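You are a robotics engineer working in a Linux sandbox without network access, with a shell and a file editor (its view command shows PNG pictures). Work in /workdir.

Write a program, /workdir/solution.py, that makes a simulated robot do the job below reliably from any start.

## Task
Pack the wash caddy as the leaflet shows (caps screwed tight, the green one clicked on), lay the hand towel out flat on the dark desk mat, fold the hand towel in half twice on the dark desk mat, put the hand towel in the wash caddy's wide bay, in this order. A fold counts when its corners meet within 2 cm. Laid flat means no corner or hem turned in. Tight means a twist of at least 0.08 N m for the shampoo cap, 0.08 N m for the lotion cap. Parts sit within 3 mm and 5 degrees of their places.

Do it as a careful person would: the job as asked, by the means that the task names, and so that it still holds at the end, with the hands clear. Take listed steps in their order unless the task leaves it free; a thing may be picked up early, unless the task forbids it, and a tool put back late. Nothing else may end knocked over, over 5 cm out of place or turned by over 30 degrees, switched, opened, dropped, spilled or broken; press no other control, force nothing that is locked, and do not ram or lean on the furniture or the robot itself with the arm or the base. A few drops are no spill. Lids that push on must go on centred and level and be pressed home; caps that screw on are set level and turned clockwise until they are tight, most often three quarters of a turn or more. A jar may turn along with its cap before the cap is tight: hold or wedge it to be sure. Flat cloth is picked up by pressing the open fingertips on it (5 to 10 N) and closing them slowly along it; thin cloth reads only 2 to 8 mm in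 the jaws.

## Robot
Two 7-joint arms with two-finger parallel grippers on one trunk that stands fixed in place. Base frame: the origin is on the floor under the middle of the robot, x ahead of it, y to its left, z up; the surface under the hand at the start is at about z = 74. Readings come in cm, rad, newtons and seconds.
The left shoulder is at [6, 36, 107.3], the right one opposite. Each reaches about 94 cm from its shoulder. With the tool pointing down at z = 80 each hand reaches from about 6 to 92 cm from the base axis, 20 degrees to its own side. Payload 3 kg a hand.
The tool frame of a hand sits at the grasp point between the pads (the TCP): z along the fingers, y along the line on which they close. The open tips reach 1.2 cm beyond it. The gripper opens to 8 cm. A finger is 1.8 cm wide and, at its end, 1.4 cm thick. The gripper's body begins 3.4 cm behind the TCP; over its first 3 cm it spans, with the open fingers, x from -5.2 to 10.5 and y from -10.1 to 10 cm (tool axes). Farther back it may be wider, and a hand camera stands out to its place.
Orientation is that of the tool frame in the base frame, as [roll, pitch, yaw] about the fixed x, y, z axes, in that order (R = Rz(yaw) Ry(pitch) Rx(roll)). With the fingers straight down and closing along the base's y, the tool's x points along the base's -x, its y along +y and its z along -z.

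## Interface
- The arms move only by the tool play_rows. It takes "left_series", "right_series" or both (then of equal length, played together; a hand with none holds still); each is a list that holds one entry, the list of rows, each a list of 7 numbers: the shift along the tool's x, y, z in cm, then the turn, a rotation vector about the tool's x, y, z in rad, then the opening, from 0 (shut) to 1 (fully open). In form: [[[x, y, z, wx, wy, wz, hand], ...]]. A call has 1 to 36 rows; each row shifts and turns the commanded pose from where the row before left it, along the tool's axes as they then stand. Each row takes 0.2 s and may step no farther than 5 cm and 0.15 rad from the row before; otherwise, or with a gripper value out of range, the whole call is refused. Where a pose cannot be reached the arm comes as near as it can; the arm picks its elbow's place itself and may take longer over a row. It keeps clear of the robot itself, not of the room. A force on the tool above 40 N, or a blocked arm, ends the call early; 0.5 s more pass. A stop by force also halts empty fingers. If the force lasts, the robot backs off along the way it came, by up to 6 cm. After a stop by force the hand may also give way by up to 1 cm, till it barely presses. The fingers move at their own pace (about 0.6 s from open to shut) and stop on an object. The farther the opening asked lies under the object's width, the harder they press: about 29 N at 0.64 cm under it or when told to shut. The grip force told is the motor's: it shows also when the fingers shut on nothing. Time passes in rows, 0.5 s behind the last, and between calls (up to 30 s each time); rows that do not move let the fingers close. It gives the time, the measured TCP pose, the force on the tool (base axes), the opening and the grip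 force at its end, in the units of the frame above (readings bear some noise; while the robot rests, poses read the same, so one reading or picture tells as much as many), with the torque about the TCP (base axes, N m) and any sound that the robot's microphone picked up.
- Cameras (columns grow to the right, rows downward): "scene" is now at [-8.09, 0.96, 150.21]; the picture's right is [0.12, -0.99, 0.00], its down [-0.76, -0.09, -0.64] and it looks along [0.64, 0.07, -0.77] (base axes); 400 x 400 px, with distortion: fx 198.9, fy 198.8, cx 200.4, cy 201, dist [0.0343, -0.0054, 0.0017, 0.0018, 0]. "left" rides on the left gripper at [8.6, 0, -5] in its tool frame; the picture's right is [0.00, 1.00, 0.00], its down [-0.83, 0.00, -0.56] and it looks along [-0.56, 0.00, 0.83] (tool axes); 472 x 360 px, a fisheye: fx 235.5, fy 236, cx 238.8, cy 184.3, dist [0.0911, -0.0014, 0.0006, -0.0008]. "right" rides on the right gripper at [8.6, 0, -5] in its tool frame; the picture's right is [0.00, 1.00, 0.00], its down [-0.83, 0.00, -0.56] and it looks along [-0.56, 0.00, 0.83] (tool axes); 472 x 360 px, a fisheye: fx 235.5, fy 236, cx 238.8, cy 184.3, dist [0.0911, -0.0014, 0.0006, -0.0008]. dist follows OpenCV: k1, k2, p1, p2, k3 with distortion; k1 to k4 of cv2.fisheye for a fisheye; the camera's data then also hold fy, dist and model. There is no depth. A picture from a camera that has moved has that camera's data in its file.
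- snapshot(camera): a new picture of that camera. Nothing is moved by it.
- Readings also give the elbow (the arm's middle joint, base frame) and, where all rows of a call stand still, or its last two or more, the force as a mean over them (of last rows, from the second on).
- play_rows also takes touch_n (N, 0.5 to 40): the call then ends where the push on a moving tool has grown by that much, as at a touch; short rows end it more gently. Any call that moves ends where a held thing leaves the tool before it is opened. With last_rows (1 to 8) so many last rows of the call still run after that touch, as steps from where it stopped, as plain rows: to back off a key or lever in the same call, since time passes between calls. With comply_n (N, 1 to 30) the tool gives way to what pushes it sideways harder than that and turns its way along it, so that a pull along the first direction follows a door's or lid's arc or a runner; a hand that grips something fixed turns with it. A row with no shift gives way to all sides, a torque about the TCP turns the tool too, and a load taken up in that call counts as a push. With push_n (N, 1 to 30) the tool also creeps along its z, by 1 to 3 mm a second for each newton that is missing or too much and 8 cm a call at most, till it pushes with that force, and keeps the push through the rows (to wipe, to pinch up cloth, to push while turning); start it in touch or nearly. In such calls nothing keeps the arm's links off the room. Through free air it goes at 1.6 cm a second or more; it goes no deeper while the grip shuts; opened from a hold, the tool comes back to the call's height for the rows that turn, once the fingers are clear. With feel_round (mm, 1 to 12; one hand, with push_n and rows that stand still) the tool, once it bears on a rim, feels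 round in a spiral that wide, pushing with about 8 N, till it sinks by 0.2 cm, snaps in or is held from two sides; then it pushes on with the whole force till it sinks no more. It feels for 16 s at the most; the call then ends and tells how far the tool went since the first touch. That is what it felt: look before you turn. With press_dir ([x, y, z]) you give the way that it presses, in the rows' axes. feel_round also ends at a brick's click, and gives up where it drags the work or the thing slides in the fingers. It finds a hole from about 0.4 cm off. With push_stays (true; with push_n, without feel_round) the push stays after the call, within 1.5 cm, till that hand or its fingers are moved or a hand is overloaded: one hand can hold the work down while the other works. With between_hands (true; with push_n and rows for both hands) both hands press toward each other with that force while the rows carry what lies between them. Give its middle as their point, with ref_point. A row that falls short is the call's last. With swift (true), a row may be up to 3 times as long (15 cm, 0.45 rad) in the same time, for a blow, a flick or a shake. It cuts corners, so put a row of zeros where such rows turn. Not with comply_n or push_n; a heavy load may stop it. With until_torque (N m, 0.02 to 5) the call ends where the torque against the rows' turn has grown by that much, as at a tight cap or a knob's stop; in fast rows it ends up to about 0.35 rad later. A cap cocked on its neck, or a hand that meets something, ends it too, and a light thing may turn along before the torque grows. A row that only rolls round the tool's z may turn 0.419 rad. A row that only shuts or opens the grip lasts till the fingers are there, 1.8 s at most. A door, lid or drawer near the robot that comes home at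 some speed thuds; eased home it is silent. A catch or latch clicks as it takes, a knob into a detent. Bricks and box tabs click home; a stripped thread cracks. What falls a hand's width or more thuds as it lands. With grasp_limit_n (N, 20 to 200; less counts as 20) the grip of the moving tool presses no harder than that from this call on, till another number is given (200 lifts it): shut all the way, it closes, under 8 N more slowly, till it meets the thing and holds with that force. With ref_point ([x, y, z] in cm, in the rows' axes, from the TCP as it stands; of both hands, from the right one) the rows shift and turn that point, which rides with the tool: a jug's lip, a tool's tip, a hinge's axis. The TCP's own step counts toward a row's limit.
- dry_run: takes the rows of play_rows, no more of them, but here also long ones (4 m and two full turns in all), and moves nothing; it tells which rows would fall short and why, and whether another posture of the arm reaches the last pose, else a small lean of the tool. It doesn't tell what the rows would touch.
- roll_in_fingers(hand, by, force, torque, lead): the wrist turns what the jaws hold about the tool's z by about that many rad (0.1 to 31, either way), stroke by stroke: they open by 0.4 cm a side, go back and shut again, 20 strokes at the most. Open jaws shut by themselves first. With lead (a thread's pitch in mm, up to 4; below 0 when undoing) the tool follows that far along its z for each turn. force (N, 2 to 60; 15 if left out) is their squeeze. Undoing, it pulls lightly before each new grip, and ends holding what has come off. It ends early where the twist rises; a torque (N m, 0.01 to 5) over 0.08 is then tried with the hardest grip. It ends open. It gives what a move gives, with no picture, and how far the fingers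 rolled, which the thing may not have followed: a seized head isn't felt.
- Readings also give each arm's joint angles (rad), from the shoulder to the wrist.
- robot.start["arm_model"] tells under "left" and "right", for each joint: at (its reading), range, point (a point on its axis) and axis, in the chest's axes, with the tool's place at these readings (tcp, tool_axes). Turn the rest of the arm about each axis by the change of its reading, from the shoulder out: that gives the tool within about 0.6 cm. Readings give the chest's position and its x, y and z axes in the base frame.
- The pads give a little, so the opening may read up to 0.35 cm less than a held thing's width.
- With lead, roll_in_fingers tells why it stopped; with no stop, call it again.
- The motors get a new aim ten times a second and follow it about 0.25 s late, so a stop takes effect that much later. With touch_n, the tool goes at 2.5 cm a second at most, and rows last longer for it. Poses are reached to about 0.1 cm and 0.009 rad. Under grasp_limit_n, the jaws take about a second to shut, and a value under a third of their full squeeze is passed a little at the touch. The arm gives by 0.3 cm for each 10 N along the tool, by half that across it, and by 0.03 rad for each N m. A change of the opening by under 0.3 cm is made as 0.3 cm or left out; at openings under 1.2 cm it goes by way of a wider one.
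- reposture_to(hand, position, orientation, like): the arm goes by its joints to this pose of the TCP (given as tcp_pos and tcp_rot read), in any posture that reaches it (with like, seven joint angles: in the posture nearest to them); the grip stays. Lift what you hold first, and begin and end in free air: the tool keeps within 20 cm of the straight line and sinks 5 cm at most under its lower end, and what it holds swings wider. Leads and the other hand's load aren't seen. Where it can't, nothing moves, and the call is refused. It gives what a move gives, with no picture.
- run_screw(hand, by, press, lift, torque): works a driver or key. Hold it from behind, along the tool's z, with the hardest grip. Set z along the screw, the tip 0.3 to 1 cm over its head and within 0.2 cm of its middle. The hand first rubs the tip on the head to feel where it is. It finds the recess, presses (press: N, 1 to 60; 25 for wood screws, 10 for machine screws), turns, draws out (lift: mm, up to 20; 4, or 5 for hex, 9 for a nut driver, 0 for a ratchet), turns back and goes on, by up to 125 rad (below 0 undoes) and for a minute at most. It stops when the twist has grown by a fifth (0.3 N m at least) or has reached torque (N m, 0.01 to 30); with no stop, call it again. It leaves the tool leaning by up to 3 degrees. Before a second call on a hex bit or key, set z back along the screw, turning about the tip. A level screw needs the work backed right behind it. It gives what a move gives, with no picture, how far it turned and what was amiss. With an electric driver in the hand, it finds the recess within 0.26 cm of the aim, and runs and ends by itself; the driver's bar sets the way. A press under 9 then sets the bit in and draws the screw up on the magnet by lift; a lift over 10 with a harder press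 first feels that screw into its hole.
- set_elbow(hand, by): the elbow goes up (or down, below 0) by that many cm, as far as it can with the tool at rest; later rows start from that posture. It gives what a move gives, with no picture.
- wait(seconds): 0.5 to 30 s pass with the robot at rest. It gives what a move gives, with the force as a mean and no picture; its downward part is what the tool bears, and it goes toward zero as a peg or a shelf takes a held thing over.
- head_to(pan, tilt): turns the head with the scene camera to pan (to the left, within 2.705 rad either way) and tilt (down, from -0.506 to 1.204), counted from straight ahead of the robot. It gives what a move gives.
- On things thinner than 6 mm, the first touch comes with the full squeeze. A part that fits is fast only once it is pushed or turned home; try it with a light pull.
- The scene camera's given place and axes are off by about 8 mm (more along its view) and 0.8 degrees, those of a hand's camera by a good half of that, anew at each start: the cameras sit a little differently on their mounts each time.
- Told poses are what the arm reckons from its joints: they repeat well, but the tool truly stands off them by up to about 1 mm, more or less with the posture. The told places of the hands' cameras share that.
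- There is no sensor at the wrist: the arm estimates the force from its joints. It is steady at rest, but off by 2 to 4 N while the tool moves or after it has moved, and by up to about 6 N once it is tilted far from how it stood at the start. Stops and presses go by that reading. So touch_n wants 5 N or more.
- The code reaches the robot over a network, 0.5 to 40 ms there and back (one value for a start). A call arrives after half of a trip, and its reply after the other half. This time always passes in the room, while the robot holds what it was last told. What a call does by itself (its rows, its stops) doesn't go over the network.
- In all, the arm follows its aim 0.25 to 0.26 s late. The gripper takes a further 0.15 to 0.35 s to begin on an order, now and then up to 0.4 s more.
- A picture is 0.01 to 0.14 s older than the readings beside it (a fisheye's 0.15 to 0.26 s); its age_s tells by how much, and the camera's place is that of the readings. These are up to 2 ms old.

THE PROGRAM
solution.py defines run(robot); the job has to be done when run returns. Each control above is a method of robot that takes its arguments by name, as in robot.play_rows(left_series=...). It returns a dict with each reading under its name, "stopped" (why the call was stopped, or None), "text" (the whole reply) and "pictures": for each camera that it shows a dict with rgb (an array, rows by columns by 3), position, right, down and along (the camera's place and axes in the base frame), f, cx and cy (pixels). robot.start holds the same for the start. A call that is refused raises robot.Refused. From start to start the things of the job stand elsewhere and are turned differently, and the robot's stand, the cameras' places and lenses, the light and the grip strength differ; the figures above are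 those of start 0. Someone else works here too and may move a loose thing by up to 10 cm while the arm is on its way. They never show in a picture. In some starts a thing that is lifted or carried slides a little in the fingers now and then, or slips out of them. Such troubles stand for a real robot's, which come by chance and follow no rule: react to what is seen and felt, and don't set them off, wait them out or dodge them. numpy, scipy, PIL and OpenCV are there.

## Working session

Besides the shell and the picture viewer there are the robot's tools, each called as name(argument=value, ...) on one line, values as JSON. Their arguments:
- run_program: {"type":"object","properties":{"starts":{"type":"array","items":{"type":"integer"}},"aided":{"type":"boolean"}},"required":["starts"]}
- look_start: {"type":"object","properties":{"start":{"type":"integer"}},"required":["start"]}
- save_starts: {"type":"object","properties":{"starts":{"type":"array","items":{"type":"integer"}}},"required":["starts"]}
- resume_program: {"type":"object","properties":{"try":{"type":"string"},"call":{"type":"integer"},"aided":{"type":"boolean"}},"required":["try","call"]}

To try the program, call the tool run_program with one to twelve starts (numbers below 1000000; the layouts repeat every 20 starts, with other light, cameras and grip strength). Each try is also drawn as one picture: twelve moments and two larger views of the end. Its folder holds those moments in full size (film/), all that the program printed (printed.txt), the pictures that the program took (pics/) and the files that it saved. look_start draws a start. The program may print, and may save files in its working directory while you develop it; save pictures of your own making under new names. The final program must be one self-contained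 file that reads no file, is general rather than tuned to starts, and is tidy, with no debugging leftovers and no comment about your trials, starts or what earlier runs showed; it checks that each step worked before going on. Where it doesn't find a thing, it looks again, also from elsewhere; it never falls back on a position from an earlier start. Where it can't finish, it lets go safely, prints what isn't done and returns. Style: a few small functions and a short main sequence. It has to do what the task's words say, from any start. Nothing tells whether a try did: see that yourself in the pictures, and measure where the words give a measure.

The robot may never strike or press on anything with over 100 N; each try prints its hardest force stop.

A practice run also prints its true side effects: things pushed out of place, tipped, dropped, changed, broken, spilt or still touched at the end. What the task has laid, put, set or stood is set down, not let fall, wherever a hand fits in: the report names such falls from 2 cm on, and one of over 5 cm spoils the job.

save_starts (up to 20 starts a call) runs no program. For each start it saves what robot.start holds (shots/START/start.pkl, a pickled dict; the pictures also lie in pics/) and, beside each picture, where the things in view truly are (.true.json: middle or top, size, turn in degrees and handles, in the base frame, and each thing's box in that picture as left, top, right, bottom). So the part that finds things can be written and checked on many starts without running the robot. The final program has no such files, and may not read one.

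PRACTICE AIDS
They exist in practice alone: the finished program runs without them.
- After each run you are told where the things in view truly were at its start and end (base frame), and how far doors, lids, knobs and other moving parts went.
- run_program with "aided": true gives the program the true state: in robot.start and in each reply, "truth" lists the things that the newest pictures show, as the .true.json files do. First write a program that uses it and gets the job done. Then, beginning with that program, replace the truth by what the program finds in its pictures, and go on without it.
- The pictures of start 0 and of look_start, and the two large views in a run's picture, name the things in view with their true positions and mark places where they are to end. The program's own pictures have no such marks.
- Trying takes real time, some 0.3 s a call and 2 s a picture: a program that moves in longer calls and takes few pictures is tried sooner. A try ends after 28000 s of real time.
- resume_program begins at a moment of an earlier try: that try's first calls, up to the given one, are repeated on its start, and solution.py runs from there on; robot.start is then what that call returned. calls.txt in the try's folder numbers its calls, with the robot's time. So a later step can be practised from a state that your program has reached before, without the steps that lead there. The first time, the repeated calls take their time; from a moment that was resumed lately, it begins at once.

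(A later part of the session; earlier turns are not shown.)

View /workdir/v/a.png

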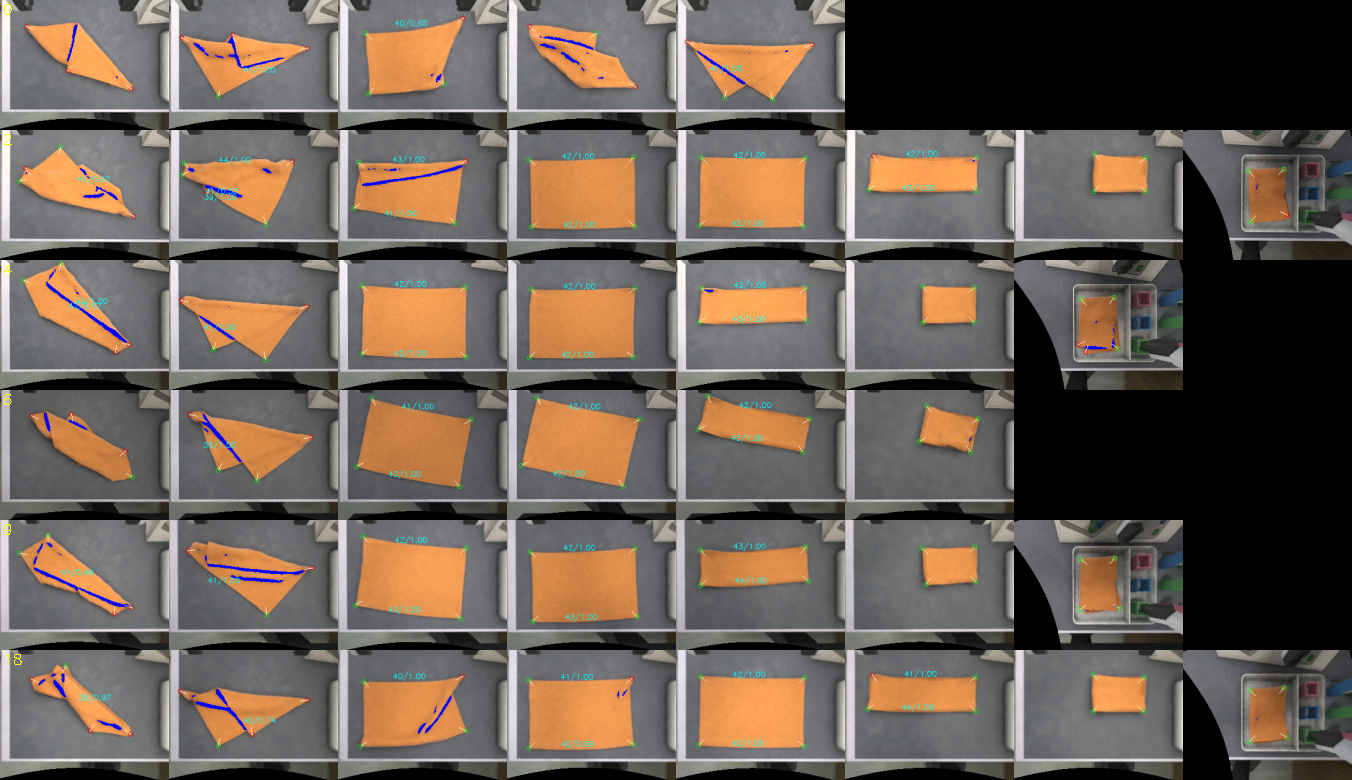

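```bash
cd /workdir; wc -l dev/*.py; cat dev/base.py
```

```text
   272 dev/base.py
    60 dev/dbg.py
    24 dev/e1.py
    52 dev/e2.py
   115 dev/e3.py
    14 dev/e4.py
     9 dev/e5.py
    19 dev/e6.py
    17 dev/e7.py
    14 dev/e8.py
    24 dev/e9.py
    33 dev/ex.py
    85 dev/fit0.py
   175 dev/kitdo.py
   137 dev/kitsee.py
     6 dev/mk.py
    14 dev/mont.py
    97 dev/motion.py
    17 dev/mt.py
     6 dev/off.py
    11 dev/offt.py
   379 dev/toweldo.py
   369 dev/toweldo_022.py
   109 dev/towelsee.py
    35 dev/x1.py
  2093 total
"""Packs the wash caddy, then spreads the hand towel, folds it twice and lays it in the wide bay.

Lengths are in cm, in the base frame. A pose is [x, y, z, yaw, lean x, lean y]: the fingers point
down, the hand camera looks along yaw, and the wrist leans that many rad along x and y.
"""
from collections import namedtuple
from contextlib import suppress
from functools import partial
from itertools import combinations, product

import cv2
import numpy as np
from scipy.ndimage import gaussian_filter, map_coordinates, minimum_filter1d, uniform_filter
from scipy.spatial.transform import Rotation

TABLE = 74.0
TIP = 1.2  # the fingertips reach this far beyond the TCP
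FINGERS_DOWN = np.diag([-1.0, 1.0, -1.0])


class Trouble(Exception):
    """A step did not go as planned."""


# ---------------------------------------------------------------- geometry

def turn(vector):
    return Rotation.from_rotvec(vector).as_matrix()


def norm(v):
    return np.linalg.norm(v, axis=-1)


def unit(v):
    return v / (np.linalg.norm(v, axis=-1, keepdims=True) + 1e-9)


def heading(v):
    return np.arctan2(v[1], v[0])


def toward(angle):
    return np.array([np.cos(angle), np.sin(angle)])


def left_of(v):
    return np.stack([-v[..., 1], v[..., 0]], axis=-1)


def wrap(angle, period=2 * np.pi):
    return (angle + period / 2) % period - period / 2


def level(xy, z):
    return np.concatenate([xy, np.full(np.shape(xy)[:-1] + (1,), z)], axis=-1)


def pose(xy, z, yaw=0.0, lean=(0.0, 0.0)):
    return np.array([xy[0], xy[1], z, yaw, lean[0], lean[1]], float)


def shifted(p, xy=(0.0, 0.0), z=0.0):
    return p + pose(xy, z)


def tool_axes(p):
    return turn([-p[5], p[4], 0]) @ turn([0, 0, p[3]]) @ FINGERS_DOWN


# ---------------------------------------------------------------- motion

class Hand:
    def __init__(self, rig, name):
        self.rig, self.name = rig, name
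        self.opening = min(self.gap, 8.0)
        self.mount = np.zeros(8)  # its camera's errors: shift and turn on the mount, and the arm's sag
        model = rig.robot.start["arm_model"][name]
        self.shoulder = np.add(rig.state["chest position"], model["point"][0])
        self.yaw_range = np.sort(np.multiply(model["range"][6], -np.dot(model["axis"][6], model["tool_axes"][2])))

    @property
    def gap(self):
        return self.rig.state[f"{self.name}_finger_gap"]

    @property
    def holds(self):
        return self.opening == 0 and self.gap > 0.1

    @property
    def pose(self):
        position = self.rig.state[f"{self.name}_tcp_pos"]
        axes = Rotation.from_euler("xyz", self.rig.state[f"{self.name}_tcp_rot"]).as_matrix()
        lean = -unit(axes[:2, 2]) * np.arccos(np.clip(-axes[2, 2], -1, 1))
        yaw = heading(-(turn([lean[1], -lean[0], 0]) @ axes)[:, 0])
        middle = np.mean(self.yaws(position))
        return pose(position, position[2], middle + wrap(yaw - middle), lean)

    def yaws(self, xy):
        """The least and the greatest yaw that the wrist allows over xy."""
        return heading(xy[:2] - self.shoulder[:2]) + self.yaw_range + [0.25, -0.25]

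    def reaches(self, p):
        along = tool_axes(p)[:, 2]
        flange = p[:3] - 21.0 * along - self.shoulder
        wrist = np.hypot(flange @ along, norm(np.cross(flange, along)) - 8.8)
        low, high = self.yaws(p)
        return 22.3 < wrist < 70.3 and low <= p[3] <= high

    def eased(self, p):
        """Pose p, turned and leant just enough to be within reach."""
        p = pose(p, p[2], np.clip(p[3], *self.yaws(p)), p[4:])
        outward = unit(p[:2] - self.shoulder[:2])
        tries = (p + pose((0, 0), 0, 0, by * outward) for by in sorted(np.linspace(-0.6, 0.6, 25), key=abs))
        return next((q for q in tries if self.reaches(q)), p)

    def go(self, *poses, **options):
        self.rig.go({self: poses or [self.pose]}, **options)

    def touch(self, p, force=6):
        """Goes to pose p until it touches something; gives the height it came to."""
        self.go(p, step=0.5, touch_n=force)
        return self.pose[2]

    def press(self, force, rows, **options):
        """Pushes straight down; gives the height it came to."""
        self.go(rest=rows, push_n=force, press_dir=(-tool_axes(self.pose)[2]).tolist(), **options)
        return self.pose[2]

    def grip(self, opening):
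        self.go(opening=opening, rest=2)

    def unwind(self):
        """Brings the elbow back over the shoulder if the upper arm has twisted; for use in free air."""
        for radius, height in ((57, 36), (60, 32), (55, 28)):
            if abs(self.rig.state[f"{self.name}_joint angles"][2]) < 0.9:
                return
            way = unit(self.pose[:2] - self.shoulder[:2])
            with suppress(Trouble):
                self.rig.call("reposture_to", hand=self.name, position=[*(self.shoulder[:2] + radius * way).tolist(), TABLE + height],
                              orientation=[np.pi, 0.0, np.pi], like=[float(heading(way)), 0.3, 0.0, 1.8, 0.0, 1.1, 0.0])

    def look(self, *poses, **options):
        self.go(*poses, rest=2, **options)
        return View(self.rig.picture(self.name), self.mount)


class Rig:
    def __init__(self, robot):
        self.robot, self.state = robot, robot.start
        self.left, self.right = Hand(self, "left"), Hand(self, "right")

    def call(self, control, **arguments):
        try:
            self.state = getattr(self.robot, control)(**arguments)
        except self.robot.Refused as refusal:
            raise Trouble(f"{control} was refused: {refusal}") from None
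        return self.state

    def picture(self, camera):
        return self.robot.snapshot(camera=camera)["pictures"][camera]

    def go(self, ways, opening=None, step=4.0, rest=0, **options):
        """Takes the hands through their poses together. opening is one width, or one for each pose."""
        marks = np.array([[hand.pose, *way] for hand, way in ways.items()])
        legs = np.diff(marks, axis=1)
        counts = np.maximum(norm(legs[..., :3]) / step, norm(legs[..., 3:]) / 0.13).max(axis=0)
        counts = np.ceil(np.maximum(counts, 1)).astype(int)
        series = {}
        for hand, mark in zip(ways, marks):
            path = [mark[0], *np.vstack([np.linspace(a, b, n + 1)[1:] for a, b, n in zip(mark, mark[1:], counts)])]
            widths = list(np.repeat(np.broadcast_to(hand.opening if opening is None else opening, len(counts)), counts))
            hand.opening = widths[-1]
            path, widths = path + path[-1:] * rest, widths + widths[-1:] * rest
            series[f"{hand.name}_series"] = [row(a, b, width) for a, b, width in zip(path, path[1:], widths)]
        for first in range(0, counts.sum() + rest, 36):
            reply = self.call("play_rows", **{name: [rows[first:first + 36]] for name, rows in series.items()}, **options)
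            if reply["stopped"] and ("touch_n" in options or "feel_round" in options):
                return
            if reply["stopped"] or "out of reach" in reply["text"]:
                raise Trouble(reply["stopped"] or "a pose was out of reach")


def row(a, b, opening):
    axes = tool_axes(a)
    twist = Rotation.from_matrix(axes.T @ tool_axes(b)).as_rotvec()
    return [*(axes.T @ (b[:3] - a[:3])).tolist(), *twist.tolist(), float(opening) / 8]


# ---------------------------------------------------------------- pictures

HUES = {"pink": 342, "green": 125, "blue": 210, "orange": 27}
MOUNT_SLACK = np.repeat([0.5, 0.008, 0.004], [3, 3, 2])
CONTRASTS = {"pink": (1, -1, 0), "green": (-0.5, 1, -0.5), "blue": (-0.5, -0.5, 1), "orange": (1, 0, -1), "dark": (-0.3, -0.3, -0.3)}


class View:
    """A picture, freed of its colour cast, with the camera that took it."""

    def __init__(self, picture, mount=np.zeros(8)):
        self.camera, self.mount = picture, mount
        self.axes = Rotation.from_matrix(np.transpose([picture[k] for k in ("right", "down", "along")])).as_matrix()
        rgb = picture["rgb"].astype(np.float32) + 1
        tint = (rgb / rgb.mean(axis=2, keepdims=True)).reshape(-1, 3)
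        greyish = np.ptp(tint, axis=1) < max(0.4, np.percentile(np.ptp(tint, axis=1), 20))
        self.rgb = rgb / np.median(tint[greyish], axis=0)
        self.hsv = cv2.cvtColor(cv2.GaussianBlur(self.rgb, (0, 0), 0.8), cv2.COLOR_RGB2HSV)

    def rays(self, points, mount=None):
        mount = self.mount if mount is None else mount
        return ((points - self.camera["position"]) @ (turn([*mount[6:], 0]) @ self.axes) - mount[:3]) @ turn(mount[3:6])

    def project(self, points, mount=None):
        rays, camera = self.rays(points, mount), self.camera
        angle = np.arctan2(norm(rays[..., :2]), rays[..., 2])[..., None]
        if camera["model"] == "fisheye":
            spread, terms = angle, camera["dist"]
        else:
            spread, terms = np.tan(np.minimum(angle, 1.1)), camera["dist"][:2]
        spread = spread * np.polyval([*terms[::-1], 1], spread ** 2)
        return unit(rays[..., :2]) * spread * [camera["f"], camera["fy"]] + [camera["cx"], camera["cy"]]

    def mask(self, colour):
        hue, saturation, value = np.moveaxis(self.hsv, 2, 0)
        return ((np.abs(wrap(hue - HUES[colour], 360)) < 24) & (saturation > 0.27) & (saturation * value > 12)).astype(np.float32)

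    def contrast(self, colour):
        return cv2.GaussianBlur(self.rgb @ np.float32(CONTRASTS[colour]), (0, 0), 0.7)

    def at(self, image, points):
        """The image's values where the points show; NaN outside the picture."""
        return sample(image, self.project(points))


def sample(image, pixels):
    return map_coordinates(image, [pixels[..., 1], pixels[..., 0]], order=1, cval=np.nan)


def grid(centre, reach, spacing):
    """A square of table points: the first index runs along x, the second along y."""
    ticks = np.arange(-reach, reach, spacing)
    return np.stack(np.meshgrid(centre[0] + ticks, centre[1] + ticks, indexing="ij"), axis=-1)


def peak(scores, places):
    index = np.unravel_index(np.argmax(scores), scores.shape)
    return scores[index], places[index]


def colour_edges(view, colour, starts, normals, width):
    """Where the colour ends, searched from these pixels along their normals."""
    steps = np.arange(-width - 1, width + 1.1, 0.25)
    profiles = sample(view.contrast(colour), starts[:, None] + steps[:, None] * normals[:, None])
    falls = np.nan_to_num(profiles[:, :-8] - profiles[:, 8:])
    best = falls.argmax(axis=1)[:, None]
    weights = np.maximum(falls - 0.7 * falls.max(axis=1, keepdims=True), 0) * (np.abs(np.arange(falls.shape[1]) - best) <= 5)
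    offsets = weights @ steps[4:-4] / (weights.sum(axis=1) + 1e-9)
    found = (falls.max(axis=1) > 7) & (np.abs(steps[4:-4][best[:, 0]]) < width)
    return starts + offsets[:, None] * normals, found


def robust_fit(misfit, values, expected, slack, scale):
    """Least squares that discounts misfits beyond scale and holds the values to expected +- slack."""
    free = np.flatnonzero(slack)
    nudges = np.diag(slack)[free]
    errors = misfit(values)
    slopes = np.transpose([(misfit(values + 1e-3 * nudge) - errors) / 1e-3 for nudge in nudges])
    steps = np.zeros(len(free))
    for _ in range(12):
        weighted = slopes.T / (1 + ((errors + slopes @ steps) / scale) ** 2)
        steps = -np.linalg.solve(weighted @ slopes + np.eye(len(free)), weighted @ errors + (values - expected)[free] / slack[free])
    return values + steps @ nudges
```

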